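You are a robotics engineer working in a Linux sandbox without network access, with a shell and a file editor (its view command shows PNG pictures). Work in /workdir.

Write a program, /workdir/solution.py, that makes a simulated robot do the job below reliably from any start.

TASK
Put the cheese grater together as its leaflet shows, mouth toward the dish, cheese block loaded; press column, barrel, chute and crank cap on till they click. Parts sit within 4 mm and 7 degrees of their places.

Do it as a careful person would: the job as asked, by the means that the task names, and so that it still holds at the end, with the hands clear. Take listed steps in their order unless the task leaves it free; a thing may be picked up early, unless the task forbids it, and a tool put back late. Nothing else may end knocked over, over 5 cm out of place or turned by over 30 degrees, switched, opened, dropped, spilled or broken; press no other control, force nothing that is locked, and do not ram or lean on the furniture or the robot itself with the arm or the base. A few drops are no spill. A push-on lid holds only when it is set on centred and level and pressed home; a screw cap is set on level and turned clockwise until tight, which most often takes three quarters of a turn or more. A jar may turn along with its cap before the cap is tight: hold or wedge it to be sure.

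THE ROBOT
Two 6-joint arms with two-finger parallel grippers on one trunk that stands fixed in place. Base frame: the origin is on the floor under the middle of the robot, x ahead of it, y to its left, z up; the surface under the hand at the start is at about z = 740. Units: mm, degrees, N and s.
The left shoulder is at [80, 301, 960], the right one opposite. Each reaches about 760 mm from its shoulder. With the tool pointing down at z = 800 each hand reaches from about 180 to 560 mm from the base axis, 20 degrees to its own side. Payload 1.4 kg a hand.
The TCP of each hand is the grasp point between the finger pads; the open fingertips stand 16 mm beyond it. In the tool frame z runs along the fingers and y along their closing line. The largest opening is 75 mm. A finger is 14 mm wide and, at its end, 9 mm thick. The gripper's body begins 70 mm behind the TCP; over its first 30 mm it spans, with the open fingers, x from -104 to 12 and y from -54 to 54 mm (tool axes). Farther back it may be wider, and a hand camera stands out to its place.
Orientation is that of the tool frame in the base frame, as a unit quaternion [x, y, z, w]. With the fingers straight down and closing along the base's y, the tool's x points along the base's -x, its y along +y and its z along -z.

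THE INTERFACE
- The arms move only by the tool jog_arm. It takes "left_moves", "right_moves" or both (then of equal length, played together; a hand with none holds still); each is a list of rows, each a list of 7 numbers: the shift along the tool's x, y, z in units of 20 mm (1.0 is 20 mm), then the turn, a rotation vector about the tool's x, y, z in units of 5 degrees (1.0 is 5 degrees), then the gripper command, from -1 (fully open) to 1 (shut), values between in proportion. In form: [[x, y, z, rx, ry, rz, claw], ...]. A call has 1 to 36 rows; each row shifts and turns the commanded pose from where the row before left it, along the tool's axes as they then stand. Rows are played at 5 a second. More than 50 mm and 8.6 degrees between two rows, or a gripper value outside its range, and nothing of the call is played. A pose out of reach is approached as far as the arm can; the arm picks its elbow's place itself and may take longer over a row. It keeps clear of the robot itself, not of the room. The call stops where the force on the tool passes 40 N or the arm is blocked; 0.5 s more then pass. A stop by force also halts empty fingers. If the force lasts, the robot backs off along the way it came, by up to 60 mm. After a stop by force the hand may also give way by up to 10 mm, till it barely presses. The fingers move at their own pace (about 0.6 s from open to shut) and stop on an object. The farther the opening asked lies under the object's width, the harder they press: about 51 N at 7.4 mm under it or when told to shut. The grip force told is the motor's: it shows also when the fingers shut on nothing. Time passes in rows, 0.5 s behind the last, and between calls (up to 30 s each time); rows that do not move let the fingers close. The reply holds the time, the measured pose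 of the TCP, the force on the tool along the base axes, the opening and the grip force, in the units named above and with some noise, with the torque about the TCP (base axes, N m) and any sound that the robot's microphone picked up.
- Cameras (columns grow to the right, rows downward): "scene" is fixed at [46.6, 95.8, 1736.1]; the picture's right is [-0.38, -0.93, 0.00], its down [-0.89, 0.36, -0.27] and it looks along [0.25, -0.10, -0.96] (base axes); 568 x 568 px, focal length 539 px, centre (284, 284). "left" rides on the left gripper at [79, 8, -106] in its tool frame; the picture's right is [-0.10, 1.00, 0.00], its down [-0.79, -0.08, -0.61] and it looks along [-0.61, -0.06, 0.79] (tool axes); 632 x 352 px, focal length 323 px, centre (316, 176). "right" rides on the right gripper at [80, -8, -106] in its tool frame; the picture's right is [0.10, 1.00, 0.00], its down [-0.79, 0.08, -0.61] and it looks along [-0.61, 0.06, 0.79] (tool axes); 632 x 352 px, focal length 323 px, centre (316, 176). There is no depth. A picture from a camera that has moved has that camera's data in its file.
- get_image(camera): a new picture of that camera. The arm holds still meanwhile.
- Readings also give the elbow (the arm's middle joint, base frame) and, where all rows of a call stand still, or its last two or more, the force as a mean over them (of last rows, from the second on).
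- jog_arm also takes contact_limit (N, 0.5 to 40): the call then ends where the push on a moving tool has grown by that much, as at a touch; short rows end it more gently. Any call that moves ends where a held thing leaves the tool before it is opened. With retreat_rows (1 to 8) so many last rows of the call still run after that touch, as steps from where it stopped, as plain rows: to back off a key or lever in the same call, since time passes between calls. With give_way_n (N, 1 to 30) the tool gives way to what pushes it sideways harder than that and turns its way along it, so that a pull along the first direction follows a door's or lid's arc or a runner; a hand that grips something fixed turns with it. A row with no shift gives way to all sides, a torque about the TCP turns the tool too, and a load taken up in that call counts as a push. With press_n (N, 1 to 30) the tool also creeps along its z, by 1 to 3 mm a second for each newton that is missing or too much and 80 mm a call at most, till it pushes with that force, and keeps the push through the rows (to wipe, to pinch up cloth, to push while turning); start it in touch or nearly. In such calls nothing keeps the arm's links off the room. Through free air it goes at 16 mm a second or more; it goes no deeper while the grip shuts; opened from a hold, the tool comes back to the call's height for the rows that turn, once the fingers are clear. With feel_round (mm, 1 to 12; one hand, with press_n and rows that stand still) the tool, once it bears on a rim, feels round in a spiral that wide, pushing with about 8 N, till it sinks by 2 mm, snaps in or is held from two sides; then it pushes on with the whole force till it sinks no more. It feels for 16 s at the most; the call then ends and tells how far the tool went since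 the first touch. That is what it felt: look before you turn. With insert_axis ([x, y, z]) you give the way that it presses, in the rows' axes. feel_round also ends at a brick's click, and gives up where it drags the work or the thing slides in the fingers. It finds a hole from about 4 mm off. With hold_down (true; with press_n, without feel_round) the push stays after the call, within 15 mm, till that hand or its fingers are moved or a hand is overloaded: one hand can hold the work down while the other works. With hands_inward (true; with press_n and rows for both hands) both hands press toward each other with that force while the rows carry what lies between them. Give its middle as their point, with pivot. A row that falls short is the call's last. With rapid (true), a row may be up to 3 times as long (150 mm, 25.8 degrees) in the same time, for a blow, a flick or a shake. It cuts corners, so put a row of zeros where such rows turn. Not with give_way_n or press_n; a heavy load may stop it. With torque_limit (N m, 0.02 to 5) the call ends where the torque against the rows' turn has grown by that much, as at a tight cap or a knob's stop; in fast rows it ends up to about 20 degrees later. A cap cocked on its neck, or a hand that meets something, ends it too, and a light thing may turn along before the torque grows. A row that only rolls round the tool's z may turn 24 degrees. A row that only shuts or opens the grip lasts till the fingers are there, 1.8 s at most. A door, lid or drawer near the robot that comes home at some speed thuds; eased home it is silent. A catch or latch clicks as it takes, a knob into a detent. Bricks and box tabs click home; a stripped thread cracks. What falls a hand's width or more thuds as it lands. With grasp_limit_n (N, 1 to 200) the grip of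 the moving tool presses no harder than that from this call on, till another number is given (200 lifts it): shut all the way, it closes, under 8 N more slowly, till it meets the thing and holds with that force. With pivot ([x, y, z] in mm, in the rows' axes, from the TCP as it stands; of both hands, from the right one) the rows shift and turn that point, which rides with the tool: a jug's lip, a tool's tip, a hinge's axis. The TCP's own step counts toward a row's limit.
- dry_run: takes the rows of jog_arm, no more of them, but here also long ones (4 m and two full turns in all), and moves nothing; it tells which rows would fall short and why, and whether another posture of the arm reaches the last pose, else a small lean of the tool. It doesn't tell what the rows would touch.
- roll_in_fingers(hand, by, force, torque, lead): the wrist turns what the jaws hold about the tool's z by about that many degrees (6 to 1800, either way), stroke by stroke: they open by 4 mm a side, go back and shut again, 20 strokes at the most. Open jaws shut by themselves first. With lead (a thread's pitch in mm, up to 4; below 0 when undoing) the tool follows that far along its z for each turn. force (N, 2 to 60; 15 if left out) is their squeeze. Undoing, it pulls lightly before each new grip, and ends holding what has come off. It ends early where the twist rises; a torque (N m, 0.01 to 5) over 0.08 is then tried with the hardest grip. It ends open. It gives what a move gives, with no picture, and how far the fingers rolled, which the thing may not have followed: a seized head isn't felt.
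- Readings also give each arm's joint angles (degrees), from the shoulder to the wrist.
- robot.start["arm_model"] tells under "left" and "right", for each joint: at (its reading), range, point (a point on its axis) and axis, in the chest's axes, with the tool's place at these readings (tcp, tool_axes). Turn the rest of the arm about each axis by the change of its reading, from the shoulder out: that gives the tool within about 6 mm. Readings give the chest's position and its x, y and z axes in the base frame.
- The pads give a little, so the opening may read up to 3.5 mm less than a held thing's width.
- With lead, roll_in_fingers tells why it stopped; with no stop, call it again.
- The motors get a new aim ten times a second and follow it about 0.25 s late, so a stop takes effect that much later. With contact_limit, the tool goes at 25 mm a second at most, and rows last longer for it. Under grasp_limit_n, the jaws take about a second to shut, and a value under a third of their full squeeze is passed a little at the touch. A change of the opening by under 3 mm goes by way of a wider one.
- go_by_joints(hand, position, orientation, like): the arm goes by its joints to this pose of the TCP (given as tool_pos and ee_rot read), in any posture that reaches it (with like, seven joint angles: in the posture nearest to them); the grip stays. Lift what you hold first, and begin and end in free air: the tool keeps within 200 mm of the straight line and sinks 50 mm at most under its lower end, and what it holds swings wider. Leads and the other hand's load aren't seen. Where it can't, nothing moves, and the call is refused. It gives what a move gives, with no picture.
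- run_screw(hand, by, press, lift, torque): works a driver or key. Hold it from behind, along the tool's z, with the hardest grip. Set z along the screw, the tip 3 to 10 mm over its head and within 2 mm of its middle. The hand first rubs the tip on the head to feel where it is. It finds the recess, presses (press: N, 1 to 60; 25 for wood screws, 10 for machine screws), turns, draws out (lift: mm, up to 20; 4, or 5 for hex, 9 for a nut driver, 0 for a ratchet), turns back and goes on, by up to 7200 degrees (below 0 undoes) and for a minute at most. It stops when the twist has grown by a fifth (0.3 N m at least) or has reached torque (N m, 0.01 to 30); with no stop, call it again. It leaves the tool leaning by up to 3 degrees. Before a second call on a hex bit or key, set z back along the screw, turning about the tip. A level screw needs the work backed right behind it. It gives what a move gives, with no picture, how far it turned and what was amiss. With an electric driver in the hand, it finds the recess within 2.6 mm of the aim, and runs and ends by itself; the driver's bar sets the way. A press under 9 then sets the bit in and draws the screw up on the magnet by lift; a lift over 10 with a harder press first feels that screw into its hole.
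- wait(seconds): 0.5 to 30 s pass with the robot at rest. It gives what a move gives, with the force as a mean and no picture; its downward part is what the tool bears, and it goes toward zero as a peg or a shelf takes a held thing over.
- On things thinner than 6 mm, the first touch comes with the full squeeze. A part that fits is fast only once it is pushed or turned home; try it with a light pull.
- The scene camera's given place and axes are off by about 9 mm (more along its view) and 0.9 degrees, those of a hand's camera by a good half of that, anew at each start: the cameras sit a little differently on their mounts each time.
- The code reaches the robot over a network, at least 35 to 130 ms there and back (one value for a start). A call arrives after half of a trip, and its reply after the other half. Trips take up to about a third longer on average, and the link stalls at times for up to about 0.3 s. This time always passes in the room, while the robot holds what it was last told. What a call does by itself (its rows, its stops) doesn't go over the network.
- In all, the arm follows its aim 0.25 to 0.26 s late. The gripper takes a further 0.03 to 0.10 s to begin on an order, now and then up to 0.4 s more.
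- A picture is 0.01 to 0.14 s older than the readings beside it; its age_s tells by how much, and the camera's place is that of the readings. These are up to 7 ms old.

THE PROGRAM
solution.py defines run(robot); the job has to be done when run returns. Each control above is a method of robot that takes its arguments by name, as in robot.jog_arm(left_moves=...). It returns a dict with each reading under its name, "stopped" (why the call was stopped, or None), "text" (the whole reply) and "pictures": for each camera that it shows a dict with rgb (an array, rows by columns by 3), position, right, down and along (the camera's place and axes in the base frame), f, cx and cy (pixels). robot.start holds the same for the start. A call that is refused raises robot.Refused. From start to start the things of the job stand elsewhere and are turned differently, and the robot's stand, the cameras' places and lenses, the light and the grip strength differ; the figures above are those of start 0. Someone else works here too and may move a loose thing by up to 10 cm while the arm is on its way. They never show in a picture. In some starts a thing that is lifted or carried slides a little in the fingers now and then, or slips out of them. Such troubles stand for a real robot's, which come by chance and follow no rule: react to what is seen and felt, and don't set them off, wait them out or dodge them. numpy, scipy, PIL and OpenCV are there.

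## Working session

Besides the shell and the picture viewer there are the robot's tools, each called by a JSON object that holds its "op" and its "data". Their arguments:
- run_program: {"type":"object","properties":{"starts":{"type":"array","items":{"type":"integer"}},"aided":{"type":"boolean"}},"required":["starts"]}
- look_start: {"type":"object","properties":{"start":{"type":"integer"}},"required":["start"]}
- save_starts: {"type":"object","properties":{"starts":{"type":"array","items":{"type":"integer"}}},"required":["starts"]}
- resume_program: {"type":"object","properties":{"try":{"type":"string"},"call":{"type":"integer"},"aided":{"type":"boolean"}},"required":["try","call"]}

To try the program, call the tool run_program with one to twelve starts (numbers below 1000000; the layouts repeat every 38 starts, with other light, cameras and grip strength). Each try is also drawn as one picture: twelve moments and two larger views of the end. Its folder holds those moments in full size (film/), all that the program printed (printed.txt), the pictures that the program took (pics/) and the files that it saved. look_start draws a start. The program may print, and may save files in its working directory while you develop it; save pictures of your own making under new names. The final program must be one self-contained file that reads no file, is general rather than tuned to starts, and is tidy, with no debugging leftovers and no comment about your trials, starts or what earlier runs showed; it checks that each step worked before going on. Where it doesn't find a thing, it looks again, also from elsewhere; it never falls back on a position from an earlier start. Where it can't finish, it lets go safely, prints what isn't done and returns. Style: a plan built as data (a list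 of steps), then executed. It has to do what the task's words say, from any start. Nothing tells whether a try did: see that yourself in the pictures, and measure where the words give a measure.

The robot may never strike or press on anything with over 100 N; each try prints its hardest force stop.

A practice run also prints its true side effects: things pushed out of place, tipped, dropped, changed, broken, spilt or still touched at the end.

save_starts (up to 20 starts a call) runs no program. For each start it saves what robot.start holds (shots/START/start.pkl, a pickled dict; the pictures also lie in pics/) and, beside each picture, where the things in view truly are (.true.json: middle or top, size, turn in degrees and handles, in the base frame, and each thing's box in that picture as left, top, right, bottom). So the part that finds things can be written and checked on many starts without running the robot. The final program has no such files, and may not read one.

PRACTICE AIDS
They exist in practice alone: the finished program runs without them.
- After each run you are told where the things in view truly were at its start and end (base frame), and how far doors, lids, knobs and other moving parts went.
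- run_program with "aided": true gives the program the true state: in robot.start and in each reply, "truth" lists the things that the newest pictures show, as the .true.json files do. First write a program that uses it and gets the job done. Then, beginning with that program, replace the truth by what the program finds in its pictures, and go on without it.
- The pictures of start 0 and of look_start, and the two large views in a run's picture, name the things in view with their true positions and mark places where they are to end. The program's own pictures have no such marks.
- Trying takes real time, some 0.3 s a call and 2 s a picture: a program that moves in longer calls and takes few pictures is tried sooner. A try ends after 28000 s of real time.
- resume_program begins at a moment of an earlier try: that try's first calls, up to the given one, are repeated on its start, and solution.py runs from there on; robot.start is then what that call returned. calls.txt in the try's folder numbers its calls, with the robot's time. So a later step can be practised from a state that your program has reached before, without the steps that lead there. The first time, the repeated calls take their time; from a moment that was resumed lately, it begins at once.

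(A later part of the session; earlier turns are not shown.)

```bash
cd /workdir; cat src/g_space.py src/h_grasps.py src/i_driver.py
```

```text
# ---------------------------------------------------------------- free space
# The arm and the hand are sets of balls (x, y, z, radius).

OPEN = 75.0
LINK_BALLS = {
    1: [(0, 0, z, 48) for z in (60, 130, 200)],
    2: [(0, 0, 0, 62)] + [(-60, 0, z, 44) for z in (20, 70, 120, 170, 220)],
    3: [(0, 0, 0, 48), (0, 0, 40, 42), (0, 0, 74, 42), (-50, 0, 74, 42)],
}
PALM_BALLS = np.array([(x, y, -85, 20) for x in (-89, -60, -31, -3) for y in (-45, -15, 15, 45)]
                      + [(-44, 0, z, 38) for z in (-115, -145)] + [(-84, 0, -120, 22)]
                      + [(x, 0, -113, 15) for x in (10, 35, 60)] + [(85 + 7 * k, y, -114 + 5.5 * k, 19) for k in (-1, 1) for y in (-13, 13)], float)
FINGER_BALLS = np.array([(x, radius, z, radius)
                         for z, radius, far in ((11.5, 4.5, -8), (5, 4.5, -15), (-2, 4.5, -21), (-10, 5, -27), (-20, 6, -35),
                                                (-31, 8, -49), (-44, 11, -76), (-57, 12, -106))
                         for x in np.linspace(7.5 - radius, far + radius, int((7.5 - far) / radius / 1.6) + 1)])


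def finger_balls(gap):
    return np.vstack([(FINGER_BALLS + (0, gap / 2, 0, 0)) * (1, side, 1, 1) for side in (1, -1)])


def carried(T, balls):
    balls = np.asarray(balls, float)
    centres = apply(T, balls[:, :3])
    return np.concatenate([centres, np.broadcast_to(balls[:, 3:], centres.shape[:-1] + (1,))], -1)


def arm_balls(frames, extra):
    """The balls of the links, of the palm and of what else rides with the tool."""
    links = [carried(frames[link], balls) for link, balls in LINK_BALLS.items()]
    return np.concatenate(links + [carried(frames[-1], np.vstack([PALM_BALLS, extra]))], -2)


class Room:
    """The table and what stands round it. Until they are seen, the wall and the leaflet are taken to be near."""

    def __init__(self):
        self.wall, self.leaflet, self.mill = 420.0, 580.0, -180.0
        self.borders = {BLUE: np.zeros((0, 3)), PALE: np.zeros((0, 3))}

    def study(self, view, camera):
        """Measures where the table's wood meets the blue wall and the white leaflet."""
        colours = np.where(view.blocked | view.silhouette(view.screens), -1, view.colours.astype(int))
        wood = cv2.morphologyEx(np.uint8(colours == WOOD), cv2.MORPH_OPEN, np.ones((9, 9)))
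        if camera[2, 3] < TABLE + 250:
            return
        for colour in self.borders:
            _, labels, sizes, _ = cv2.connectedComponentsWithStats(np.uint8(colours == colour))
            large = np.uint8((sizes[labels, cv2.CC_STAT_AREA] > 5000) & (labels > 0))
            points = on_level(view, camera, np.argwhere(wood & grown(large, 5))[:, ::-1], TABLE)
            x, y, _ = points.T
            chosen = (y > 350) & (x > 250) & (x < 700) if colour == BLUE else (x > 540) & (np.abs(y - 50) < 180)
            self.borders[colour] = np.vstack([self.borders[colour], points[chosen]])
        if len(self.borders[BLUE]) > 300:
            self.wall = np.median(self.borders[BLUE][:, 1])
        if len(self.borders[PALE]) > 600:
            self.leaflet = np.percentile(self.borders[PALE][:, 0], 30)

    def distance(self, points):
        x, y, z = np.moveaxis(points, -1, 0)
        ramp = (self.leaflet - x) * 0.89 + (z - TABLE) * 0.45
        return np.min([self.wall - 6 - y, np.maximum(ramp - 6, z - TABLE - 275), np.maximum(y - self.mill, z - TABLE - 105),
                       np.maximum(x - 172, z - 880), np.hypot(x, y) - 70], 0)


class Space:
    """Tells how far sets of balls keep from the room, from some parts and from other balls."""

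    def __init__(self, room, placed, balls=None):
        self.room, self.balls = room, balls
        self.placed = [(shape, inv(there), apply(there, shape.middle)) for shape, there in placed]
        self.top = max((apply(there, shape.corners)[:, 2].max() for shape, there in placed), default=TABLE)

    def clearance(self, balls, enough=20.0, table=True):
        flat = balls.reshape(-1, 4)
        centres, (x, y, z, radii) = flat[:, :3], flat.T.copy()
        gaps = np.minimum(self.room.distance(centres), z - TABLE if table else np.inf) - radii
        low = np.flatnonzero(z - radii < self.top + enough)
        x, y, z, reach = x[low], y[low], z[low], radii[low] + enough
        for shape, into, (a, b, c) in self.placed:
            near = low[(x - a) ** 2 + (y - b) ** 2 + (z - c) ** 2 < (1.25 * shape.radius + reach) ** 2]
            gaps[near] = np.minimum(gaps[near], shape.distance(apply(into, centres[near])) - radii[near])
        if self.balls is not None:
            big = self.balls[self.balls[:, 3] > 7]
            gaps = np.minimum(gaps, (cdist(big[:, :3], centres) - big[:, 3:]).min(0) - radii - 12)
        return np.minimum(gaps.reshape(balls.shape[:-1]).min(-1), enough)


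def joint_line(a, b, degrees):
    return np.linspace(a, b, int(np.abs((b - a) * (1.5, 1.5, 1.2, 0.8, 0.6, 0.5)).max() / degrees) + 2)


def find_route(clearance, start, goal, rng):
    """Joint angles to pass through, found by growing a tree from either end; `clearance` rates arrays of them."""
    ends = clearance(np.array([start, goal]))

    def free(a, b):
        line = joint_line(a, b, 1.5)
        wanted = [end - 2 + 2.5 * np.abs(line - q).max(1) for end, q in zip(ends, (start, goal))]
        return np.all(clearance(line) > np.minimum(np.min(wanted, 0), 18))

    trees, route = [[[start]], [[goal]]], [start, goal] if free(start, goal) else None
    for attempt in range(900):
        if route:
            break
        aim = start + (goal - start) * rng.uniform(-0.1, 1.1) + rng.normal(size=6) * (10 + attempt / 15) * (0.6, 1, 1, 1, 1, 1)
        aim = np.clip(aim - (0, 10, 0, 0, 0, 0), LOWEST + (5, 5, 30, 5, 15, 5), HIGHEST - (5, 5, 5, 5, 15, 5))
        reached = []
        for tree in trees:
            branch = min(tree, key=lambda branch: norm(branch[-1] - aim))
            near = branch[-1] + (aim - branch[-1]) * min(1, 12 / norm(aim - branch[-1]))
            if free(branch[-1], near):
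                reached += [branch + [aim]] * int(free(near, aim))
                tree.append(branch + [aim if reached and reached[-1][0] is branch[0] else near])
        if len(reached) == 2:
            route = reached[0] + reached[1][-2::-1]
    if route is None:
        return None
    route = [q for a, b in zip(route, route[1:]) for q in np.linspace(a, b, 5)[:-1]] + [goal]
    for _ in range(60):
        i, j = sorted(rng.integers(len(route), size=2))
        if j > i + 1 and free(route[i], route[j]):
            del route[i + 1:j]
    return route
# ---------------------------------------------------------------- grasps

HOVER = 55.0
STEEP = (0, 15, 23, 30, 37, 44, 50)


@dataclass
class Grip:
    """Fingers round `point`, closing along `across`, with the point `depth` beyond the TCP; `flat` if on flat faces.

    The hand may be tilted from the part's upright about the closing line, either way, by each of `tilts`."""
    point: tuple
    across: np.ndarray
    width: float
    depth: float = 0.0
    cost: float = 0.0
    flat: bool = True
    tilts: tuple = (*range(0, 181, 15), 22, 37, 52)


GRIPS = {
    "foot": [Grip((45, 0, 25), axis, 22, 12, tilts=(0, 15, 30)) for axis in (X, Y)],
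    "dish": [*(Grip(tuple(31.4 * out + 24 * Z), 0.957 * out - 0.29 * Z, 4, 10, flat=False) for out in spokes(12)),
             Grip((0, 0, 8), Y, 60, 10, 8, False)],
    "column": [Grip((0, 0, z), axis, 34, 0, cost) for axis in (X, Y) for z, cost in ((38, 0), (22, 2))],
    "barrel": [Grip((4, 0, 52), Y, 59, flat=False), Grip((4, 0, 80), Y, 33.8, 11, 6), Grip((0, 0, 48), X, 64, 26, 8)],
    "drum": [Grip((0, 0, z), axis, width, depth, 0, False, (10, 30, 42, 54, 60, 90, 105, 120, 135, 150))
             for axis in (X, Y) for z, width, depth in ((52, 50, 0), (5, 54.4, 8))],
    "flange": [Grip((0, 0, -9), Y, 47, 9)],
    "crank": [Grip((-25.2, 0, 7.5), Y, 22, 12), Grip((6, 0, 3), Y, 16.2, 11, 6), Grip((26.2, 0, 27), X, 20, 10, 8, False),
              *(Grip((26.2, 0, 27), out, 20, 10, 8, False, STEEP) for out in spokes(16)[1:8])],
    "cap": [*(Grip((0, 0, 8.5), out, 20.2, 12, 0, False, STEEP) for out in spokes(20)[:10]), Grip((0, 0, 6.5), Y, 20.2, 12, 4, False)],
    "chute": [Grip((0, 0, z), axis, width, depth, depth) for z, depth in ((28, 0), (10, 8)) for axis, width in ((Y, 40.8), (X, 47))],
    "cheese": [Grip((0, 0, z), axis, width, 10) for z in (6, 30) for axis, width in ((Y, 23.8), (X, 29.8))],
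    "pusher": [Grip((0, 0, 54), Y, 37.6, 4), Grip((0, 0, 54), X, 43.6, 4), Grip((0, 0, 28), Y, 26.2, 8), Grip((0, 0, 28), X, 31.6, 8)],
}


class Grasps:
    """Every way of holding one part: the tool's poses in the part's frame, and which can take it `standing` on the table."""

    def __init__(self, name, shape):
        rows = []
        for grip in GRIPS[name]:
            for across in (grip.across, -grip.across):
                down = unit(across * across[2] - Z)
                frame = pose(grip.point, np.c_[np.cross(across, down), across, down])
                for tilt in np.unique(np.outer((1, -1), grip.tilts) % 360):
                    rows.append((frame @ spin(Y, tilt) @ shift(z=-grip.depth), grip.width, grip.cost, grip.flat))
        poses, widths, costs, flats = map(np.array, zip(*rows))
        gaps = np.minimum(widths + (20 if name == "dish" else 14), OPEN)
        opened, shut = (np.array([finger_balls(gap) for gap in openings]) for openings in (gaps, widths))
        fits = (shape.distance(apply(poses, PALM_BALLS[:, :3])) > PALM_BALLS[:, 3]).all(1)
        if name == "dish":
            x, y, z = np.moveaxis(apply(poses, opened[..., :3]), -1, 0)
            astride = (np.hypot(np.hypot(x, y) - 34.5, z - 33) > opened[..., 3] + 5).all(1) & (poses[:, 2, 2] < -0.7)
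            fits &= np.where(widths < 10, astride, poses[:, 2, 2] > 0.55)
        else:
            fits &= (shape.distance(apply(poses, shut[..., :3])) > shut[..., 3] - 1).all(1)
        self.poses, self.widths, self.gaps, self.costs, self.flats = (values[fits] for values in (poses, widths, gaps, costs, flats))
        self.fingers = np.hstack([opened, shut])[fits]
        self.balls = np.hstack([self.fingers, np.broadcast_to(PALM_BALLS, (len(self.fingers), *PALM_BALLS.shape))]).swapaxes(1, 2)
        self.standing = self.heights(self.poses[None])[0] > 0.5

    def heights(self, tools):
        """How high the lowest point of the hand is, for sets of one pose for each grasp."""
        return (tools[..., 2, :3].swapaxes(0, 1) @ self.balls[:, :3] - self.balls[:, 3:]).min(-1).T + tools[..., 2, 3]

    def shun(self, grasp):
        """Makes a grasp, and those much like it, a poorer choice."""
        distances, angles = apart(self.poses, grasp)
        self.costs = self.costs + 6 * ((distances < 6) & (angles < 10))

    def rate(self, hand, space, places, away):
        """How well the hand can hold the part at each of its places with each grasp, and come and go along `away`."""
        if len(places) > 20:
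            return np.vstack([self.rate(hand, space, places[k:k + 20], away) for k in range(0, len(places), 20)])
        tools = places[:, None] @ self.poses
        scores = np.full(tools.shape[:2], -np.inf)
        at, grasp = np.nonzero(self.heights(tools) > TABLE)
        if len(at):
            tools = tools[at, grasp]
            joints = hand.joints_at(np.stack([tools, pose(away) @ tools, tools @ shift(z=-HOVER)]))
            ease = leeway(joints).min(0)
            at, grasp, tools, joints, ease = at[ease > 4], grasp[ease > 4], tools[ease > 4], joints[:, ease > 4], ease[ease > 4]
        if len(at):
            fingers = self.fingers[grasp]
            tips = space.clearance(np.concatenate([apply(tools, fingers[..., :3]), fingers[..., 3:]], -1), 6)
            midway = carried(np.stack([pose(away / 2) @ tools, tools @ shift(z=-HOVER / 2)]), PALM_BALLS)
            body = np.vstack([space.clearance(arm_balls(hand.frames_at(joints), np.zeros((0, 4)))), space.clearance(midway)]).min(0)
            score = np.minimum(ease, 18) + tips + 0.7 * np.minimum(body, 18) - self.costs[grasp]
            score += 3 * np.minimum(body - 4, 0) + 8 * np.minimum(tips - 1, 0)
            scores[at, grasp] = np.where((tips > 0) & (body > -5), score, -np.inf)
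        return scores
# ---------------------------------------------------------------- moving the arms

class Setback(Exception):
    """Something did not go as planned; the step may be tried again."""


class Hand(Linkage):
    """One arm. Each joint trails its aim by `lag` degrees: by its friction, and by what it pushes.

    `haven` is a pose in free air to which the hand can go straight back."""

    FRICTION = np.array([0.08, 0.16, 0.15, 0.6, 0.55, 0.5])
    STIFFNESS = np.array([6, 6, 6, 0.45, 0.45, 0.45])

    def __init__(self, belief, name, start):
        super().__init__(belief, SIDES[name])
        self.name, self.claw, self.lag = name, -1.0, np.zeros(6)
        self.held, self.move, self.grip = None, None, 0.0
        self.read(start)
        self.haven = self.world()
        picture = start["pictures"][name]
        given = pose(picture["position"], Rotation.from_matrix(np.c_[picture["right"], picture["down"], picture["along"]]).as_matrix())
        self.camera = Body(belief)
        self.camera.put(self, inv(self.reading) @ given, spread(3, 3, 7, 0.3, 0.3, 0.3))

    def read(self, reply):
        self.reading = pose(reply[self.name + "_tool_pos"], Rotation.from_quat(reply[self.name + "_ee_rot"]).as_matrix())
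        self.angles = np.delete(reply[self.name + "_joint angles"], 2)
        self.gap = max(reply[self.name + "_finger_gap"], 0.0)
        self.force = np.array(reply[self.name + "_contact_force"])
        q = joints_for(self.side, self.reading)
        self.moved_to(q if np.isfinite(q).all() else self.angles)

    def notice_loss(self):
        """Gives up what it held if the fingers have shut farther; tells whether they have."""
        lost = self.held is not None and self.gap < self.grip - 2.5
        if lost:
            self.held.lose(toppled=True)
            self.held = None
        return lost

    def load_balls(self):
        """The balls of the fingers and of what they hold."""
        load = [carried(self.held.local, self.held.shape.balls)] if self.held else []
        return np.vstack([finger_balls(self.gap), *load])

    def balls(self):
        return arm_balls(self.frames, self.load_balls())

    def idle_lag(self, turns=0.0):
        return np.clip(self.lag + turns, -self.FRICTION, self.FRICTION)

    def turns_for(self, target, point, force=np.zeros(3)):
        """How the aims must change for a point of the tool to reach its place in a true pose, and to push there.

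        A wrist joint is not turned back for a trifle: the big joints make up for it."""
        here = apply(self.world(), point)
        levers = np.array([np.cross(T[:3, :3] @ axis, here - T[:3, 3]) for T, axis in zip(self.frames, joint_axes(self.side))]).T
        turns = self.joints_at(target) - self.joints_at(self.world())
        if not np.isfinite(turns).all():
            raise Setback(f"the {self.name} hand does not reach there")
        turns[3:] *= ((turns * self.lag > 0) | (np.abs(turns) > 0.5))[3:]
        miss = apply(target, point) - apply(self.frames_at(self.q + turns)[-1], point)
        turns[:3] += np.linalg.lstsq(np.radians(levers[:, :3]), miss, rcond=0.06)[0]
        turns += force @ levers / 1000 / self.STIFFNESS
        return np.where(np.abs(turns) > 0.02, turns + self.FRICTION * np.sign(turns), self.idle_lag()) - self.lag


@dataclass
class Track:
    """A hand's straight way to a true pose of its TCP. `point` of the tool is kept on it, and pushes with `push`."""
    hand: Hand
    end: np.ndarray
    way: np.ndarray
    point: np.ndarray
    push: float = 0.0
    idle: float = 2.5

    def at(self, short):
        return pose(-short * self.way) @ self.end

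    def miss(self):
        return apply(self.end, self.point) - apply(self.hand.world(), self.point)

    def short(self):
        return self.miss() @ self.way

    def aside(self):
        return self.miss() - self.short() * self.way

    def yield_sideways(self):
        """Moves the track over to where the point is."""
        self.end = pose(-self.aside()) @ self.end

    def resistance(self):
        return max(-self.hand.force @ self.way - self.idle, 0)

    def left(self):
        """How far there truly is to go, allowing for the arm's bending."""
        return self.short() + BENDING * self.resistance()

    def turns(self, short):
        return self.hand.turns_for(self.at(short), self.point, self.push * self.way)


class Driver:
    """Plays paths on the robot and keeps the readings up to date."""

    ROW = np.array([20.0, 20, 20, 5, 5, 5])

    def __init__(self, robot, belief):
        self.robot, self.clicks, self.pops = robot, 0, 0
        self.hands = [Hand(belief, name, robot.start) for name in SIDES]

    def other(self, hand):
        return self.hands[hand is self.hands[0]]

    def jog(self, paths, still=1, **options):
        """Takes the aims of each hand's joints through a list of changes, and then stands still for some rows."""
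        rows, angles = {}, {hand: hand.angles for hand in paths}
        for hand, path in paths.items():
            poses = linkage(hand.side, hand.q + hand.lag + np.vstack([np.zeros(6), *path]))[-1]
            steps = [to_step(step) for step in inv(poses[:-1]) @ poses[1:]] + [np.zeros(6)] * still
            rows[hand.name + "_moves"] = [[*map(float, step / self.ROW), hand.claw] for step in steps]
        for first in range(0, len(steps), 36):
            try:
                reply = self.robot.jog_arm(**{name: moves[first:first + 36] for name, moves in rows.items()}, **options)
            except self.robot.Refused as refusal:
                raise Setback(f"a move was refused: {refusal}") from refusal
            for hand in self.hands:
                hand.read(reply)
            heard = " ".join(line for line in reply["text"].splitlines() if line.startswith("heard"))
            self.clicks, self.pops = self.clicks + heard.count("snap"), self.pops + heard.count("pop")
            LOG("jog", self, rows, options, reply)  # dev
            if reply["stopped"]:
                for hand in paths:
                    hand.lag = np.zeros(6)
                if any(len(path) or hand.held for hand, path in paths.items()):
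                    raise Setback(f"a move was stopped: {reply['stopped']}")
        for hand, path in paths.items():
            hand.lag = hand.lag + (path[-1] if len(path) else 0) - (hand.angles - angles[hand])

    def nudge(self, turns):
        """Changes the aims of each hand's joints in a straight line."""
        count = max(int(np.abs(turn * (1.5, 1.5, 1.3, 0.8, 0.7, 0.5)).max() / 2.5) for turn in turns.values()) + 1
        self.jog({hand: np.outer(np.arange(1, count + 1) / count, turn) for hand, turn in turns.items()})

    def set_gap(self, hand, gap, **options):
        claw = float(np.clip(1 - 2 * gap / OPEN, -1, 1))
        if claw != hand.claw:
            hand.claw = claw
            self.jog({hand: []}, still=3, **options)

    def follow(self, hand, route):
        """Goes through joint angles in free air, easing in and out."""
        line = np.vstack([joint_line(a, b, 0.3) for a, b in zip(route, route[1:])])
        readings = linkage(hand.side, line)[-1]
        distances, angles = apart(readings[:-1], readings[1:])
        along = np.r_[0, np.cumsum(np.maximum(distances / (26 if hand.held else 36), angles / 6.5))]
        rows, at = [line[0]], 0.0
        while at < along[-1]:
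            at += min(1, 0.35 + 0.5 * at, 0.2 + 0.4 * (along[-1] - at))
            rows.append(line[min(np.searchsorted(along, at), len(along) - 1)])
        hand.lag = hand.idle_lag()
        try:
            self.jog({hand: np.array(rows[1:] or rows) - line[0]})
        finally:
            hand.haven = hand.world()
        for turns in np.diff(rows, axis=0):
            hand.lag = hand.idle_lag(turns)

    def step_to(self, hand, target, point=np.zeros(3)):
        """One short move through free air to a true pose of the TCP."""
        way = unit(target[:3, 3] - hand.world()[:3, 3])
        hand.lag = hand.idle_lag()
        self.nudge({hand: hand.turns_for(target, point)})
        LOG("step", self, hand, target, point)  # dev
        if norm(hand.force) > 13 and hand.force @ way < -8 and (target - hand.world())[:3, 3] @ way > 1.5:
            self.relax(hand)
            raise Setback(f"the {hand.name} hand met something")

    def creep(self, hand, target, pace, point=np.zeros(3)):
        """Goes straight to a true pose in short moves, each of which makes up for the last one's error."""
        start = hand.world()
        step = to_step(inv(start) @ target)
        count = int(max(norm(step[:3]) / pace, norm(step[3:]) / 6)) + 1
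        for k in range(1, count + 1):
            self.step_to(hand, start @ from_step(step * k / count), point)

    def line_up(self, track, short, within, pace):
        """Comes to a place on a track, with the track's point this near to the line."""
        self.creep(track.hand, track.at(short), pace, track.point)
        track.idle += min(track.resistance(), 6)
        for tries in range(8):
            misses = norm(track.aside()), 0.5 * abs(track.short() - short), 0.5 * apart(track.hand.world(), track.end)[1]
            if max(misses) < within * (1 + 0.1 * tries):
                break
            self.step_to(track.hand, track.at(short), track.point)
        track.hand.lag = track.hand.idle_lag()

    def slide(self, track, short, newtons, pace):
        """Goes on along a track till it is this short of the end, something clicks, or this force gets it no farther."""
        clicks, stalls = self.clicks, 0
        for _ in range(80):
            before = track.short()
            if track.left() < short + 0.3 or self.clicks > clicks or stalls > 1 or track.resistance() > newtons + 2:
                break
            step = np.clip(track.left() - short, 0.8, pace)
            self.nudge({track.hand: track.turns(before - step)})
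            LOG("slide", self, track)  # dev
            if before - track.short() > 0.45 * step:
                track.push, stalls = max(track.push - 1, 0), 0
            else:
                stalls += track.push >= newtons - 2
                track.push = min(1.15 * track.push + 1.5, newtons - 2)

    def feel_round(self, track, short, reach, twist):
        """Slides in a spiral over a rim, twisting to and fro, till the track goes on to this depth; tells whether it did."""
        hand, centre = track.hand, apply(track.end, track.point)
        end, first, drag = track.end, unit(np.cross(track.way, (0.6, 0.5, 0.6))), 1.0
        for k in range(int(np.pi * reach ** 2)):
            if track.left() < short:
                break
            radius, before = np.sqrt((k + 1) / np.pi), track.short()
            aside = radius * turning(360 * radius * track.way) @ first
            track.end = pose(centre + aside) @ spin(track.way, twist * np.sin(1.1 * k)) @ pose(-centre) @ end
            wanted = track.aside()
            self.nudge({hand: hand.turns_for(track.at(before - 0.7), track.point, 1.5 * track.way + drag * unit(wanted))})
            drag = np.clip(drag + 1.5 * track.aside() @ wanted / (wanted @ wanted + 0.2) - 0.2, 0, 3.5)
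            LOG("feel", self, track, aside, drag)  # dev
            if before - track.short() > 0.9:
                track.yield_sideways()
                self.slide(track, short - 1.5, 4, 1.5)
        track.yield_sideways()
        return track.left() < short

    def relax(self, *hands):
        """Takes the push off."""
        for share in (0.5, 0.7, 1, 1, 1):
            if all(np.all(np.abs(hand.lag) < hand.FRICTION + 0.08) for hand in hands):
                break
            self.nudge({hand: -share * hand.lag for hand in hands})

    def picture(self, hand):
        self.jog({hand: []})
        picture = self.robot.get_image(camera=hand.name)["pictures"][hand.name]
        return View(picture["rgb"], picture["f"], (picture["cx"] - 0.5, picture["cy"] - 0.5))
```

```bash
cd /workdir; cat src/j_cell.py src/k_planner.py
```

```text
# ---------------------------------------------------------------- looking and travelling

SURVEY = (("right", 350, -200), ("right", 520, -130), ("right", 560, 50), ("right", 330, 40),
          ("left", 330, 330), ("left", 520, 330), ("left", 600, 200), ("left", 430, 150), ("left", 290, 170))
REST = np.array([0.0, -25, 102, 78, 90, 0])


class Cell(Driver):
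    """The robot, with what it knows of its surroundings."""

    def __init__(self, robot):
        self.scene, self.room, self.rng = Scene(), Room(), np.random.default_rng(0)
        self.parts, self.belief, self.span = self.scene.parts, self.scene.belief, None
        super().__init__(robot, self.belief)

    def space(self, without=(), hand=None):
        """What is to be kept clear of: the room, the parts that are not in a hand, and the arm beside this one."""
        placed = [(part.shape, part.world()) for part in self.scene.known() if part not in without and part.bearer not in self.hands]
        if self.span is None:
            placed.append((CLUTTER, HERE))
        return Space(self.room, placed, self.other(hand).balls() if hand else None)

    def route(self, hand, goal):
        space, extra = self.space(hand=hand), hand.load_balls()
        return find_route(lambda q: space.clearance(arm_balls(hand.frames_at(q), extra)), hand.q, goal, self.rng)

    def travel(self, hand, goal):
        """Goes through free air to these joint angles."""
        if leeway(goal) < -8:
            raise Setback(f"the {hand.name} hand does not reach there")
        if (route := self.route(hand, goal)) is None:
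            raise Setback(f"no way was found for the {hand.name} arm")
        self.follow(hand, route)

    def go(self, hand, target):
        self.travel(hand, joints_for(hand.side, hand.reading_at(target)))

    def park(self, hand):
        if np.abs(hand.q - REST).max() > 5:
            self.travel(hand, REST)

    def look(self, hand, seek=()):
        view = self.picture(hand)
        view.block_fingers(inv(hand.camera.local), hand.gap)
        view.screens = [(Screen(carried(inv(hand.camera.world()), self.other(hand).balls())), HERE)]
        matches = self.scene.study(view, hand.camera, seek)
        self.room.study(view, hand.camera.world())
        self.view = view
        if "hopper" in matches:
            self.room.mill = self.parts["hopper"].world()[1, 3] - 85
        LOG("look", self, hand, view, matches)  # dev
        return matches

    def find_fingers(self, hand):
        """Finds how the camera sits on the hand."""
        for gap in (OPEN, 30, 0):
            self.set_gap(hand, gap)
            match = best_match(self.picture(hand), finger_shape(hand.gap), *self.belief.doubt(hand.camera, hand), [])
            LOG("fingers", self, hand, match)  # dev
            if match and match.support > 0.45:
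                self.belief.learn(hand.camera, hand, match.seen_at, *match.evidence())

    def viewpoint(self, hand, point, distance, whim, side):
        """The joint angles from which the camera best sees a point from this side, in the upper half of its picture."""
        heading = np.degrees(np.arctan2(*(point - shoulder(hand.side))[1::-1]))
        yaw, tilt, lean = grid(np.arange(-90, 91, 15), np.arange(-20, 61, 10), (-25, 0, 25)).T
        eye = apply(hand.camera.local, distance * unit((0, -0.22, 1)))
        tools = pose(point) @ spin(Z, heading) @ spin(X, lean) @ spin(Y, -tilt) @ spin(Z, yaw) @ DOWN @ pose(-eye)
        joints = hand.joints_at(tools)
        space, askew = self.space(hand=hand), np.abs(tilt + 5) + np.abs(lean)
        if side is not None:
            lines = unit((tools @ hand.camera.local)[:, :3, 3] - point)
            sight = np.r_[point, 0] + np.c_[lines, 0 * yaw][:, None] * np.linspace(60, distance, 8)[:, None]
            askew = 0.2 * askew + 90 * norm(lines - unit(side), axis=1) - 3 * np.minimum(space.clearance(sight), 10)
        costs = askew + 0.3 * np.abs(yaw) + whim * self.rng.normal(size=len(yaw))
        usable = np.flatnonzero(leeway(joints) > 6)
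        if len(usable):
            balls = arm_balls(hand.frames_at(joints[usable]), hand.load_balls())
            usable = usable[space.clearance(balls) > 15]
        return joints[usable[costs[usable].argmin()]] if len(usable) else None

    def look_at(self, hand, point, distance, whim=0, seek=(), side=None):
        for farther in (0, 40, 80):
            joints = self.viewpoint(hand, np.array(point, float), distance + farther, whim, side)
            if joints is not None and (route := self.route(hand, joints)):
                self.follow(hand, route)
                return self.look(hand, seek)
        return {}

    def look_across(self, hand, point):
        """Looks at a point near one hand with the other hand's camera, across the first one's line of sight."""
        other = self.other(hand)
        across = unit(np.cross(point - hand.camera.world()[:3, 3], Z))
        across *= np.sign(across @ (shoulder(other.side) - shoulder(hand.side) - 200 * X))
        self.set_gap(other, OPEN)
        return self.look_at(other, point, 220, side=across + 0.5 * Z)

    def sweep(self, done, whim, seek=()):
        """Looks over the table, hand by hand, till `done` says that it is enough."""
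        for name, x, y in SURVEY:
            if done():
                return
            hand = self.hands[name == "right"]
            self.park(self.other(hand))
            self.look_at(hand, np.r_[(x, y) + whim * self.rng.normal(size=2), TABLE], 370 - whim, whim, seek)

    def loose(self):
        return [part for part in self.scene.known() if part.bearer is None and part.name not in ("foot", "hopper")]

    def missing(self):
        return [part for part in self.parts.values()
                if part.name != "hopper" and (part.local is None or part.bearer is None and part.sightings < 2)]

    def parts_found(self):
        return self.span is not None and not self.missing()

    def find_parts(self):
        """Looks till every part has been seen twice: first where it last was, then all over the table."""
        if self.span is None:
            for hand in self.hands:
                self.find_fingers(hand)
            self.sweep(lambda: False, 0)
        for whim in (0, 20, 40):
            for part in self.missing() * 3:
                place = part.world()[:2, 3] if part.known() else part.last_place
                if part in self.missing() and place is not None:
                    hand = self.hands[int(place[1] < 60)]
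                    self.park(self.other(hand))
                    self.look_at(hand, np.r_[place, TABLE], 320, 25)
            self.sweep(lambda: not self.missing(), whim + 10)
            for part in self.missing():
                if part.local is None and (whim or part.last_place is not None):
                    part.lose(toppled=True)
        if self.missing():
            raise Setback("not found: " + ", ".join(part.name for part in self.missing()))
        if self.span is None:
            places = [part.world()[:2, 3] for part in self.loose()]
            self.span = np.min(places, 0), np.max(places, 0)


CLUTTER = Shape()
CLUTTER.prism([(300, 500, 0), (300, 500, 105)], standing(500, 0, 0))
CLUTTER.done()
# ---------------------------------------------------------------- choosing hands, grasps and stops

LIFT = 45 * Z
YAWS = spin(Z, np.arange(0, 360, 20))


@dataclass
class Move:
    """One carry: which hand takes the part by which of its grasps, and to which goal or first to which stop on the table.

    `tools` are the poses in which a hand will take or leave the part on its whole way."""
    hand: Hand
    grasps: Grasps
    index: int
    score: float
    goal: int = None
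    stop: np.ndarray = None
    origin: np.ndarray = None
    tools: np.ndarray = None

    def __post_init__(self):
        self.grasp, self.width, self.gap = (values[self.index] for values in (self.grasps.poses, self.grasps.widths, self.grasps.gaps))


def dragging(start, ends, shares):
    """The poses at these shares of a straight drag over the table, to each of these ends."""
    ends, shares = inv(start) @ ends, np.array(shares)
    return start @ pose(ends[..., None, :3, 3] * shares[:, None]) @ spin(Z, yaw_of(ends)[..., None] * shares)


def assembled(stand):
    """The poses of the parts of the finished grater, in their order."""
    built = {"foot": stand}
    for seat in SEATS:
        built[seat.part] = built[seat.base] @ seat.at
    return built


class Planner(Cell):
    STOP_COST = 7.0

    def __init__(self, robot):
        super().__init__(robot)
        self.grasps = {name: Grasps(name, self.parts.get(name, self.parts["drum"]).shape) for name in GRIPS}
        self.restlessness, self.waiting = 0.0, []

    def spots(self, part, radius, shunned=None):
        """Spots on the table that are well apart from each other, and by this radius from the other things and some balls."""
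        (near, right), (far, left) = self.span
        spots = grid(np.arange(near + max(radius - 25, 0), far + 1, 12), np.arange(right, left + 1, 12), [TABLE + 8])
        space = self.space([part])
        space.balls = shunned
        balls = np.c_[spots, np.full(len(spots), radius)][:, None] + np.outer((0, 2 * part.shape.middle[2] - 20), (0, 0, 1, 0))
        room = space.clearance(balls, 30, table=False)
        room -= 0.01 * norm(spots[:, :2] - (400, 60), axis=1)
        while room.max() > 6:
            spot = spots[room.argmax()]
            room[norm(spots - spot, axis=1) < 42] = 0
            yield standing(*spot[:2], 0)

    def stops(self, part, shunned=None):
        """For each free spot, the poses in which the part may be left there: upright, as it last lay, or a drum on its side."""
        rests, radius = [YAWS[:5] if part.period == 1 else YAWS], norm(part.shape.corners[:, :2], axis=1).max()
        if part.name == "drum" or part.lay_at[2, 2] < 0.99:
            lying = spin(Y, 92.2) @ spin(Z, (0, 90, 180, 270)) if part.name == "drum" else part.lay_at
            rests += [*part.shape.resting(YAWS[:, None] @ lying)]
            radius = max(radius, 0.82 * part.shape.radius)
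        return (spot @ np.vstack(rests) for spot in self.spots(part, radius, shunned))

    def choose(self, part, lift, goals, away, costs, without=()):
        """The first carry on the best way of the part to one of these poses, if need be by way of the table."""
        grasps, space = self.grasps[part.name], self.space([part, *without])

        def rate(places, away):
            return np.hstack([grasps.rate(hand, space, places, away) for hand in self.hands])

        def weaker(a, b):
            return 0.8 * np.minimum(a, b) + 0.1 * (a + b)

        taking, ending = rate(part.world()[None], lift)[0], rate(goals, away) - costs
        enough = weaker(taking.max(), ending.max()) - self.STOP_COST - 2
        scores = weaker(taking, ending.max(0))
        stops, stopping = [HERE], np.full((1, len(scores)), -np.inf)
        onward, worth = stopping, ending.max(0)
        for tried, places in enumerate(self.stops(part)):
            if scores.max() >= enough - 0.7 * tried:
                break
            stops, stopping, worth = [*stops, *places], np.vstack([stopping, rate(places, LIFT)]), ending.max(0)
            for _ in range(3):
                onward = weaker(stopping, weaker(stopping, worth).max(1, keepdims=True)) - self.STOP_COST
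                worth = np.maximum(worth, onward.max(0))
            scores = weaker(taking, worth)
        first = (scores + self.restlessness * self.rng.random(len(scores))).argmax()
        LOG("choose", self, part, taking, ending, stops, scores)  # dev
        side, index = divmod(first, len(grasps.poses))
        move, way = Move(self.hands[side], grasps, index, scores[first]), [(part.world(), first)]
        while len(way) < 7 and ending[:, grasp := way[-1][1]].max() < onward[:, grasp].max():
            stop = onward[:, grasp].argmax()
            way += [(stops[stop], grasp), (stops[stop], weaker(stopping[stop], worth).argmax())]
        move.goal, move.stop = ending[:, way[-1][1]].argmax(), way[1][0] if way[1:] else None
        move.tools = np.array([place @ grasps.poses[grasp % len(grasps.poses)] for place, grasp in (*way, (goals[move.goal], way[-1][1]))])
        return move

    def grater(self, stand, before):
        """The room with the grater on this stand, as far as it is built when the turn of some part comes."""
        built = assembled(stand)
        placed = [(self.parts[name].shape, built[name]) for name in list(built)[:list(built).index(before)]]
        return Space(self.room, placed + [(part.shape, part.world()) for part in self.scene.known() if part.name == "hopper"])

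    def reach_later(self, part, places, stand):
        """How well a part could be picked up from these places when its turn comes."""
        space = self.grater(stand, part.name)
        return np.max([self.grasps[part.name].rate(hand, space, places, LIFT) for hand in self.hands], (0, 2))

    def hemmed_in(self):
        """The loose parts over which the grater would grow."""
        stand = self.parts["foot"].world()
        return [part for part in self.loose() if part.name != "dish"
                and self.reach_later(part, part.world()[None], stand)[0] < min(self.reach_later(part, part.world()[None], shift(y=999))[0] - 4, 24)]

    def ease(self, stand):
        """How well one hand could work at the crank and the other at the mouth, with the foot standing so."""
        built, space = assembled(stand), self.grater(stand, "drum")
        built["flange"], built["drum"], axis = built["drum"], built["drum"] @ shift(z=-9), built["drum"][:3, 2]

        def rate(name, hand, away):
            grasps = self.grasps[name]
            return grasps.rate(hand, space, built[name][None], away * axis)[0, grasps.standing | (away < 0)].max()

        best = -np.inf
        for hand in self.hands:
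            if (crank := rate("crank", hand, 45)) > 0:
                other = self.other(hand)
                best = max(best, min(crank, rate("cap", hand, 35), rate("flange", other, -20), rate("drum", other, -80)))
        return best

    def choose_stand(self):
        """The shortest drag of the foot to where the work is easy, and the loose parts that are in its way."""
        foot, grasps, loose = self.parts["foot"], self.grasps["foot"], self.loose()
        start = foot.world()
        yaws = [yaw_of(start), *grid((90, -90), (0, 12, -12, 24, -24)).sum(1)]
        x, y, yaw = grid(np.arange(260, 540, 20), np.arange(-60, 200, 20), yaws).T
        ways = dragging(start, standing(x, y, yaw), np.linspace(0, 1, 9))
        corners = apply(ways, foot.shape.corners[foot.shape.corners[:, 2] < 1])
        front = min(self.span[0][0] - 15, corners[0, 0, :, 0].min())
        clear = (self.room.distance(corners) > 25) & (corners[..., 0] > front) & (corners[..., 1] > self.room.mill + 185)
        into = inv(ways)
        hit = np.array([foot.shape.distance(apply(into, np.r_[apply(part.world(), part.shape.middle)[:2], TABLE + 5])).min(1)
                        < norm(part.shape.corners[:, :2], axis=1).max() + 10 for part in loose]).T
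        costs = np.add(*apart(start, ways[:, -1])) + 70 * hit.sum(1)
        for k in sorted(np.flatnonzero(clear[:, -1].all(1)), key=costs.__getitem__):
            if self.ease(ways[k, -1]) > 32:
                blockers = list(compress(loose, hit[k]))
                space = self.space([foot, *blockers, self.parts["dish"]] if self.parts["dish"].bearer else [foot, *blockers])
                scores = np.array([grasps.rate(hand, space, ways[k], 0 * Z).min(0) for hand in self.hands])
                if scores.max() > 15:
                    side, index = np.unravel_index(scores.argmax(), scores.shape)
                    return Move(self.hands[side], grasps, index, scores.max()), ways[k], blockers
        raise Setback("no better place was found for the foot")
```

```bash
cd /workdir; cat src/l_skills.py src/z_main.py
```

```text
# ---------------------------------------------------------------- handling the parts

class Handler(Planner):
    def read_square(self):
        """Looks at the drum's shaft from close by, and turns the drum's frame to the flats of its square."""
        drum, scores = self.parts["drum"], []
        there = drum.world()
        point, axis = apply(there, 82 * Z), there[:3, 2]
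        across = unit(np.cross(axis, Z + 0.3 * X))
        sides = [axis + spoke for spoke in spokes(3)] if axis[2] > 0.7 else [axis + 1.3 * Z + k * across for k in (-0.8, 0.8, 0)]
        hands = [hand for hand in self.hands if not hand.held and self.viewpoint(hand, point, 170, 0, sides[0]) is not None]
        for hand in sorted(hands, key=lambda hand: norm(point - shoulder(hand.side))):
            self.park(self.other(hand))
            self.set_gap(hand, OPEN)
            for side in sides:
                if "drum" in self.look_at(hand, point, 170, side=side):
                    scores.append(self.scene.square_scores(self.view, hand.camera))
                    LOG("square", self, ROLLS[scores[-1].argmax()], scores[-1].max())  # dev
            if np.sum(scores, 0).max() > 0.3:
                break
        if not scores or not drum.known():
            raise Setback("the drum's shaft was not seen")
        drum.roll(ROLLS[np.sum(scores, 0).argmax()])
        drum.roll(90 * np.argmin((drum.world() @ spin(Z, (0, 90, 180, 270)))[:, 2, 0]))
        LOG("rolled", self, drum)  # dev

    def seize(self, part, move):
        """Brings the fingers round a part, looking on the way, and shuts them."""
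        hand, planned = move.hand, part.world()

        def track():
            end = part.world() @ move.grasp
            return Track(hand, end, end[:3, 2], np.zeros(3))

        self.park(self.other(hand))
        self.set_gap(hand, move.gap)
        self.go(hand, track().at(HOVER))
        for back, seek in ((24, [part.name] * (part.name != "drum" and part.bearer is None)), (0, [])):
            seen = part.name in self.look(hand, seek)
            if not (seen or back == 0 and part.known()) or max(apart(planned, part.world())) > 12:
                raise Setback(f"the {part.name} is not where it was")
            try:
                self.line_up(track(), back, 2.0 if back else 0.9, 16 if back else 8)
            except Setback:
                move.grasps.shun(move.grasp)
                raise
        self.set_gap(hand, 0, grasp_limit_n=SQUEEZE.get(part.name, 200))
        if not -5 < hand.gap - move.width < 3:
            move.grasps.shun(move.grasp)
            self.set_gap(hand, move.gap)
            raise Setback(f"the {part.name} was not caught")
        hand.held, hand.grip, hand.move, move.origin = part, hand.gap, move, planned
        in_pads = to_step(inv(hand.world()) @ part.world() @ move.grasp) * (1, 0, 1, 0, 1, 0)
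        play, into = 0.3 if move.grasps.flats[move.index] else 1.8, adjoint(move.grasp)
        part.put(hand, from_step(in_pads) @ inv(move.grasp), into @ spread(1, 0.5, 1, play, 1.5, play) @ into.T)

    def pick(self, part, move, away):
        self.seize(part, move)
        move.hand.haven = pose(away) @ move.hand.world()
        self.creep(move.hand, move.hand.haven, 23)
        self.inspect(move.hand)

    def sees_held(self, hand):
        """Looks at what the hand holds, and at what lies beyond."""
        part = hand.held
        if hand.notice_loss():
            raise Setback(f"the {part.name} slipped from the fingers")
        for slide in (1.2, 5):
            into = adjoint(inv(part.local))
            self.belief.forget(part.slot, into @ spread(slide, 0.2, slide, 0.15 * slide, 2 * slide, 0.15 * slide) @ into.T, 1.0)
            if part.name in self.look(hand):
                return True
        return False

    def inspect(self, hand):
        if not self.sees_held(hand):
            raise Setback(f"the {hand.held.name} is not seen in the fingers")

    def release(self, hand):
        self.set_gap(hand, hand.move.gap)
        hand.held, hand.haven = None, hand.world() @ shift(z=-HOVER)

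    def withdraw(self, hand):
        if apart(hand.world(), hand.haven)[0] > 4:
            self.creep(hand, hand.haven, 19)

    def set_down(self, hand, there):
        part = hand.held

        def track():
            return Track(hand, there @ inv(part.local), -Z, apply(part.local, part.shape.middle))

        self.go(hand, track().at(45))
        seen = self.sees_held(hand)
        down = track()
        self.line_up(down, 3 if seen else 15, 1.5, 14)
        self.slide(down, -4, 2, 2)
        self.relax(hand)
        self.release(hand)
        part.lay(there, 3, 3)
        self.withdraw(hand)
        if part.name not in self.look(hand, [part.name] * (part.name != "drum")):
            part.sightings = 0

    def put_away(self, hand):
        """Sets what the hand holds down on a free spot."""
        part, move = hand.held, hand.move
        self.sees_held(hand)
        self.park(self.other(hand))
        for places in self.stops(part):
            scores = move.grasps.rate(hand, self.space([part]), places, LIFT)[:, move.index]
            if scores.max() > 0:
                return self.set_down(hand, places[scores.argmax()])
        self.set_down(hand, move.origin)

    def set_aside(self, part, stand, shunned=None):
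        """Moves a loose part to a spot from which it can be taken with the grater on this stand; tells whether anything moved."""
        goals, reach = np.zeros((0, 4, 4)), np.zeros(0)
        for places in self.stops(part, shunned):
            places = places[places[:, 2, 2] > 0.99]
            goals, reach = np.vstack([goals, places]), np.r_[reach, self.reach_later(part, places, stand)]
            if np.sum(reach > 34) > 2 * len(places):
                break
        return self.shift_part(part, goals, np.minimum(36 - reach, 99), -10)

    def shift_part(self, part, goals, costs, least):
        """Carries a loose part to the best of these poses on the table, or to a stop on the way, if that scores enough."""
        wish = part, LIFT, goals, LIFT, costs[:, None]
        if not len(goals):
            return False
        move = self.choose(*wish)
        if move.score < 8 and self.make_room(wish, move.score):
            return True
        if move.score > least:
            self.pick(part, move, LIFT)
            self.set_down(move.hand, goals[move.goal] if move.stop is None else move.stop)
        return move.score > least

    def make_room(self, wish, score):
        """Sets aside a loose part without which a carry would be much easier; tells whether there was one."""
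        part, _, goals, *_ = wish
        others = [other for other in self.loose() if other is not part and other not in self.waiting]
        others = sorted(others, key=lambda other: min(apart(other.world(), there)[0] for there in (part.world(), goals[0])))[:4]
        if not others or self.choose(*wish, without=others).score <= score + 6:
            return False
        for count in range(1, len(others) + 1):
            move = self.choose(*wish, without=others[:count])
            if move.score > score + 6:
                hands = carried(move.tools, np.vstack([PALM_BALLS, (0, 0, -20, 45), (-70, 0, -55, 40)])).reshape(-1, 4)
                self.waiting.append(part)
                try:
                    return self.set_aside(others[count - 1], self.parts["foot"].world(), hands)
                finally:
                    self.waiting.pop()
        return False

    def toppled(self):
        return [part for part in self.loose() if part.name != "drum" and lean_of(part.world()) > 60]

    def all_upright(self):
        return not self.toppled()

    def stand_up(self):
        """Turns a toppled part as far toward upright as a hand can, and lets it settle on a free spot."""
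        part = self.toppled()[0]
        spots = np.array([*islice(self.spots(part, part.shape.radius + 10), 3)]).reshape(-1, 1, 4, 4)
        for leans in np.array([(0, 13, 26), (39, 50, 62), (88, 102, 117)])[:3 if lean_of(part.world()) > 120 else 2]:
            turns = YAWS[:, None, None] @ pose(rotation=turning(spokes(4)[:, None] * leans[:, None]))
            goals = (spots @ part.shape.resting(turns.reshape(-1, 4, 4))).reshape(-1, 4, 4)
            if self.shift_part(part, goals, 0.2 * (lean_of(goals) - leans[0]), 10 - self.restlessness):
                return
        raise Setback(f"the {part.name} cannot be stood up")

    def grater_has_room(self):
        return self.parts["dish"].bearer is not None or not self.hemmed_in()

    def give_grater_room(self):
        if not any(self.set_aside(part, self.parts["foot"].world()) for part in self.hemmed_in()):
            raise Setback("a part is in the grater's way and cannot be moved")

    def foot_stands_well(self):
        foot = self.parts["foot"]
        return self.parts["column"].bearer is foot or self.ease(foot.world()) > 24

    def move_foot(self):
        """Drags the foot by its peg, or first clears a part out of its way."""
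        foot = self.parts["foot"]
        move, way, blockers = self.choose_stand()
        LOG("stand", self, way[0], way[-1], blockers)  # dev
        swept = carried(way, grid(np.linspace(-70, 70, 7), (-35, 0, 35), [8], [15])).reshape(-1, 4)
        if blockers:
            if not self.set_aside(blockers[0], way[-1], swept):
                raise Setback(f"the {blockers[0].name} is in the foot's way and cannot be moved")
            return
        hand = move.hand
        self.seize(foot, move)
        start, count = foot.world(), int(np.add(*apart(way[0], way[-1])) / 8) + 1
        for there in dragging(start, standing(*way[-1, :2, 3], yaw_of(way[-1])), [*np.arange(1, count) / count, 1, 1]):
            self.nudge({hand: hand.turns_for(shift(z=1) @ there @ inv(foot.local), 0 * Z) + hand.lag - hand.idle_lag()})
        self.let_go_of_foot(hand)
        self.withdraw(hand)
        self.look(hand, ["foot"])

    def let_go_of_foot(self, hand):
        foot = hand.held
        self.relax(hand)
        foot.lay(standing(*foot.world()[:2, 3], yaw_of(foot.world())), 4, 4)
        foot.sightings = 0
        self.release(hand)

    def recover(self):
        """Gets both hands empty and into free air."""
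        self.relax(*self.hands)
        for hand in self.hands:
            if hand.held is self.parts["foot"]:
                self.let_go_of_foot(hand)
            hand.notice_loss()
            self.withdraw(hand)
        for hand in self.hands:
            if hand.held:
                self.put_away(hand)

    def hands_clear(self):
        return all(not hand.held and np.abs(hand.q - REST).max() <= 5 for hand in self.hands)

    def stand_clear(self):
        for hand in self.hands:
            self.park(hand)
# ---------------------------------------------------------------- the job

@dataclass
class Seat:
    """Where a part goes on its base, and how."""
    part: str
    base: str
    at: np.ndarray
    period: float
    depth: float
    finish: str
    push: float = 0
    way: int = -1
    left: float = 0
    tip: tuple = (0, 0, 0)
    play: tuple = (0,)

    def variants(self):
        return self.at @ spin(Z, grid(np.arange(0, 360, self.period), self.play).sum(1))

    def offset(self, local):
        """How far a part's tip is from its place on the base, and how much the part leans."""
        off = inv(self.at) @ local
        return norm(apply(off, np.array(self.tip)) - self.tip), lean_of(off)

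    def holds(self, local):
        return np.all(np.less(self.offset(local), (3.8, 6)))

    def costs(self, grasps):
        """For each variant and grasp: for being turned, for a seat out of the camera's sight, and for pushing askew."""
        ahead = apply(inv(grasps), self.tip + 15 * self.way * Z) - (80, 0, -106)
        blind = np.clip(np.degrees(np.arctan2(ahead[:, 0], ahead[:, 2])) + 14, 0, 20) * (self.way < 0)
        askew = lean_of(self.way * grasps)
        return 0.6 * np.abs(grid(np.arange(0, 360, self.period), self.play)[:, 1:]) + 0.5 * blind + 0.002 * self.push * askew


BENDING, DRUM_HOME = 0.15, 41.4
SQUEEZE = {"cheese": 15, "dish": 20}
SEATS = [
    Seat("dish", "foot", shift(-35.5, 0, 13.1), 30, 7, "lower"),
    Seat("column", "foot", shift(45, 0, 17.6), 90, 19, "drive", 28),
    Seat("barrel", "foot", shift(41, 0, 71.6), 360, 15, "drive", 28),
    Seat("drum", "barrel", shift(-41.4, 0, 48) @ spin(Y, 90), 90, 60, "lower", 0, 1, 9, (0, 0, 68), (0, 5, -5, 12, -12, 25, -25)),
    Seat("crank", "drum", shift(25.2, 0, 76.3), 360, 20, "twist_on", tip=(-25.2, 0, 0)),
    Seat("cap", "drum", shift(z=86), 30, 10, "pinch", 24),
    Seat("chute", "barrel", shift(4, 0, 79.2), 180, 7, "drive", 28),
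    Seat("cheese", "chute", shift(z=-7.5), 180, 50.5, "lower", left=32),
    Seat("pusher", "chute", shift(z=28.5), 180, 14.5, "lower"),
]


@dataclass(eq=False)
class Step:
    """One step of the plan: what it is for, what does it, and what tells that it is done.

    It may fail `tries` times; after that the job goes on without it if it only `helps`."""
    aim: str
    do: callable
    done: callable
    details: tuple = ()
    tries: int = 6
    helps: bool = False


PLAN = [
    Step("find the parts", Fitter.find_parts, Fitter.parts_found, tries=4),
    Step("stand up the parts that have toppled", Fitter.stand_up, Fitter.all_upright, helps=True),
    Step("stand the foot where both hands can work", Fitter.move_foot, Fitter.foot_stands_well, helps=True),
    Step("move the parts over which the grater would grow", Fitter.give_grater_room, Fitter.grater_has_room, tries=3, helps=True),
    *[Step(f"put the {seat.part} in its place", Fitter.fit, Fitter.fitted, (seat,)) for seat in SEATS],
    Step("take the hands away", Fitter.stand_clear, Fitter.hands_clear),
]


def attempt(action, *details):
    """Tells whether an action ran to its end, and prints why if it did not."""
    try:
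        action(*details)
        return True
    except (Setback, np.linalg.LinAlgError) as setback:
        print(f"setback: {setback}")
        LOG("SETBACK", None, traceback.format_exc(limit=-6))  # dev
        return False


def run(robot):
    execute(Fitter(robot))


def execute(fitter):
    """Always does the first step that is not done, so that what comes undone is done again."""
    tried = dict.fromkeys(PLAN, 0.0)

    def due(step):
        return not (step.helps and tried[step] >= step.tries or step.done(fitter, *step.details))

    while (step := next(filter(due, PLAN), None)) and tried[step] < step.tries:
        fitter.restlessness = min(4 * int(tried[step]), 10)
        CHECKPOINT(fitter, step.aim)  # dev
        if attempt(step.do, fitter, *step.details):
            tried[step] += 0.5 if due(step) else 0.15
        else:
            tried[step] += 1
            any(attempt(fitter.recover) for _ in range(4))
    if step:
        attempt(fitter.stand_clear)
        left = [later for later in PLAN if later.details and not later.done(fitter, *later.details)]
        print("not done:", "; ".join(later.aim for later in left or [step]))
    else:
        print("the grater is put together")
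```

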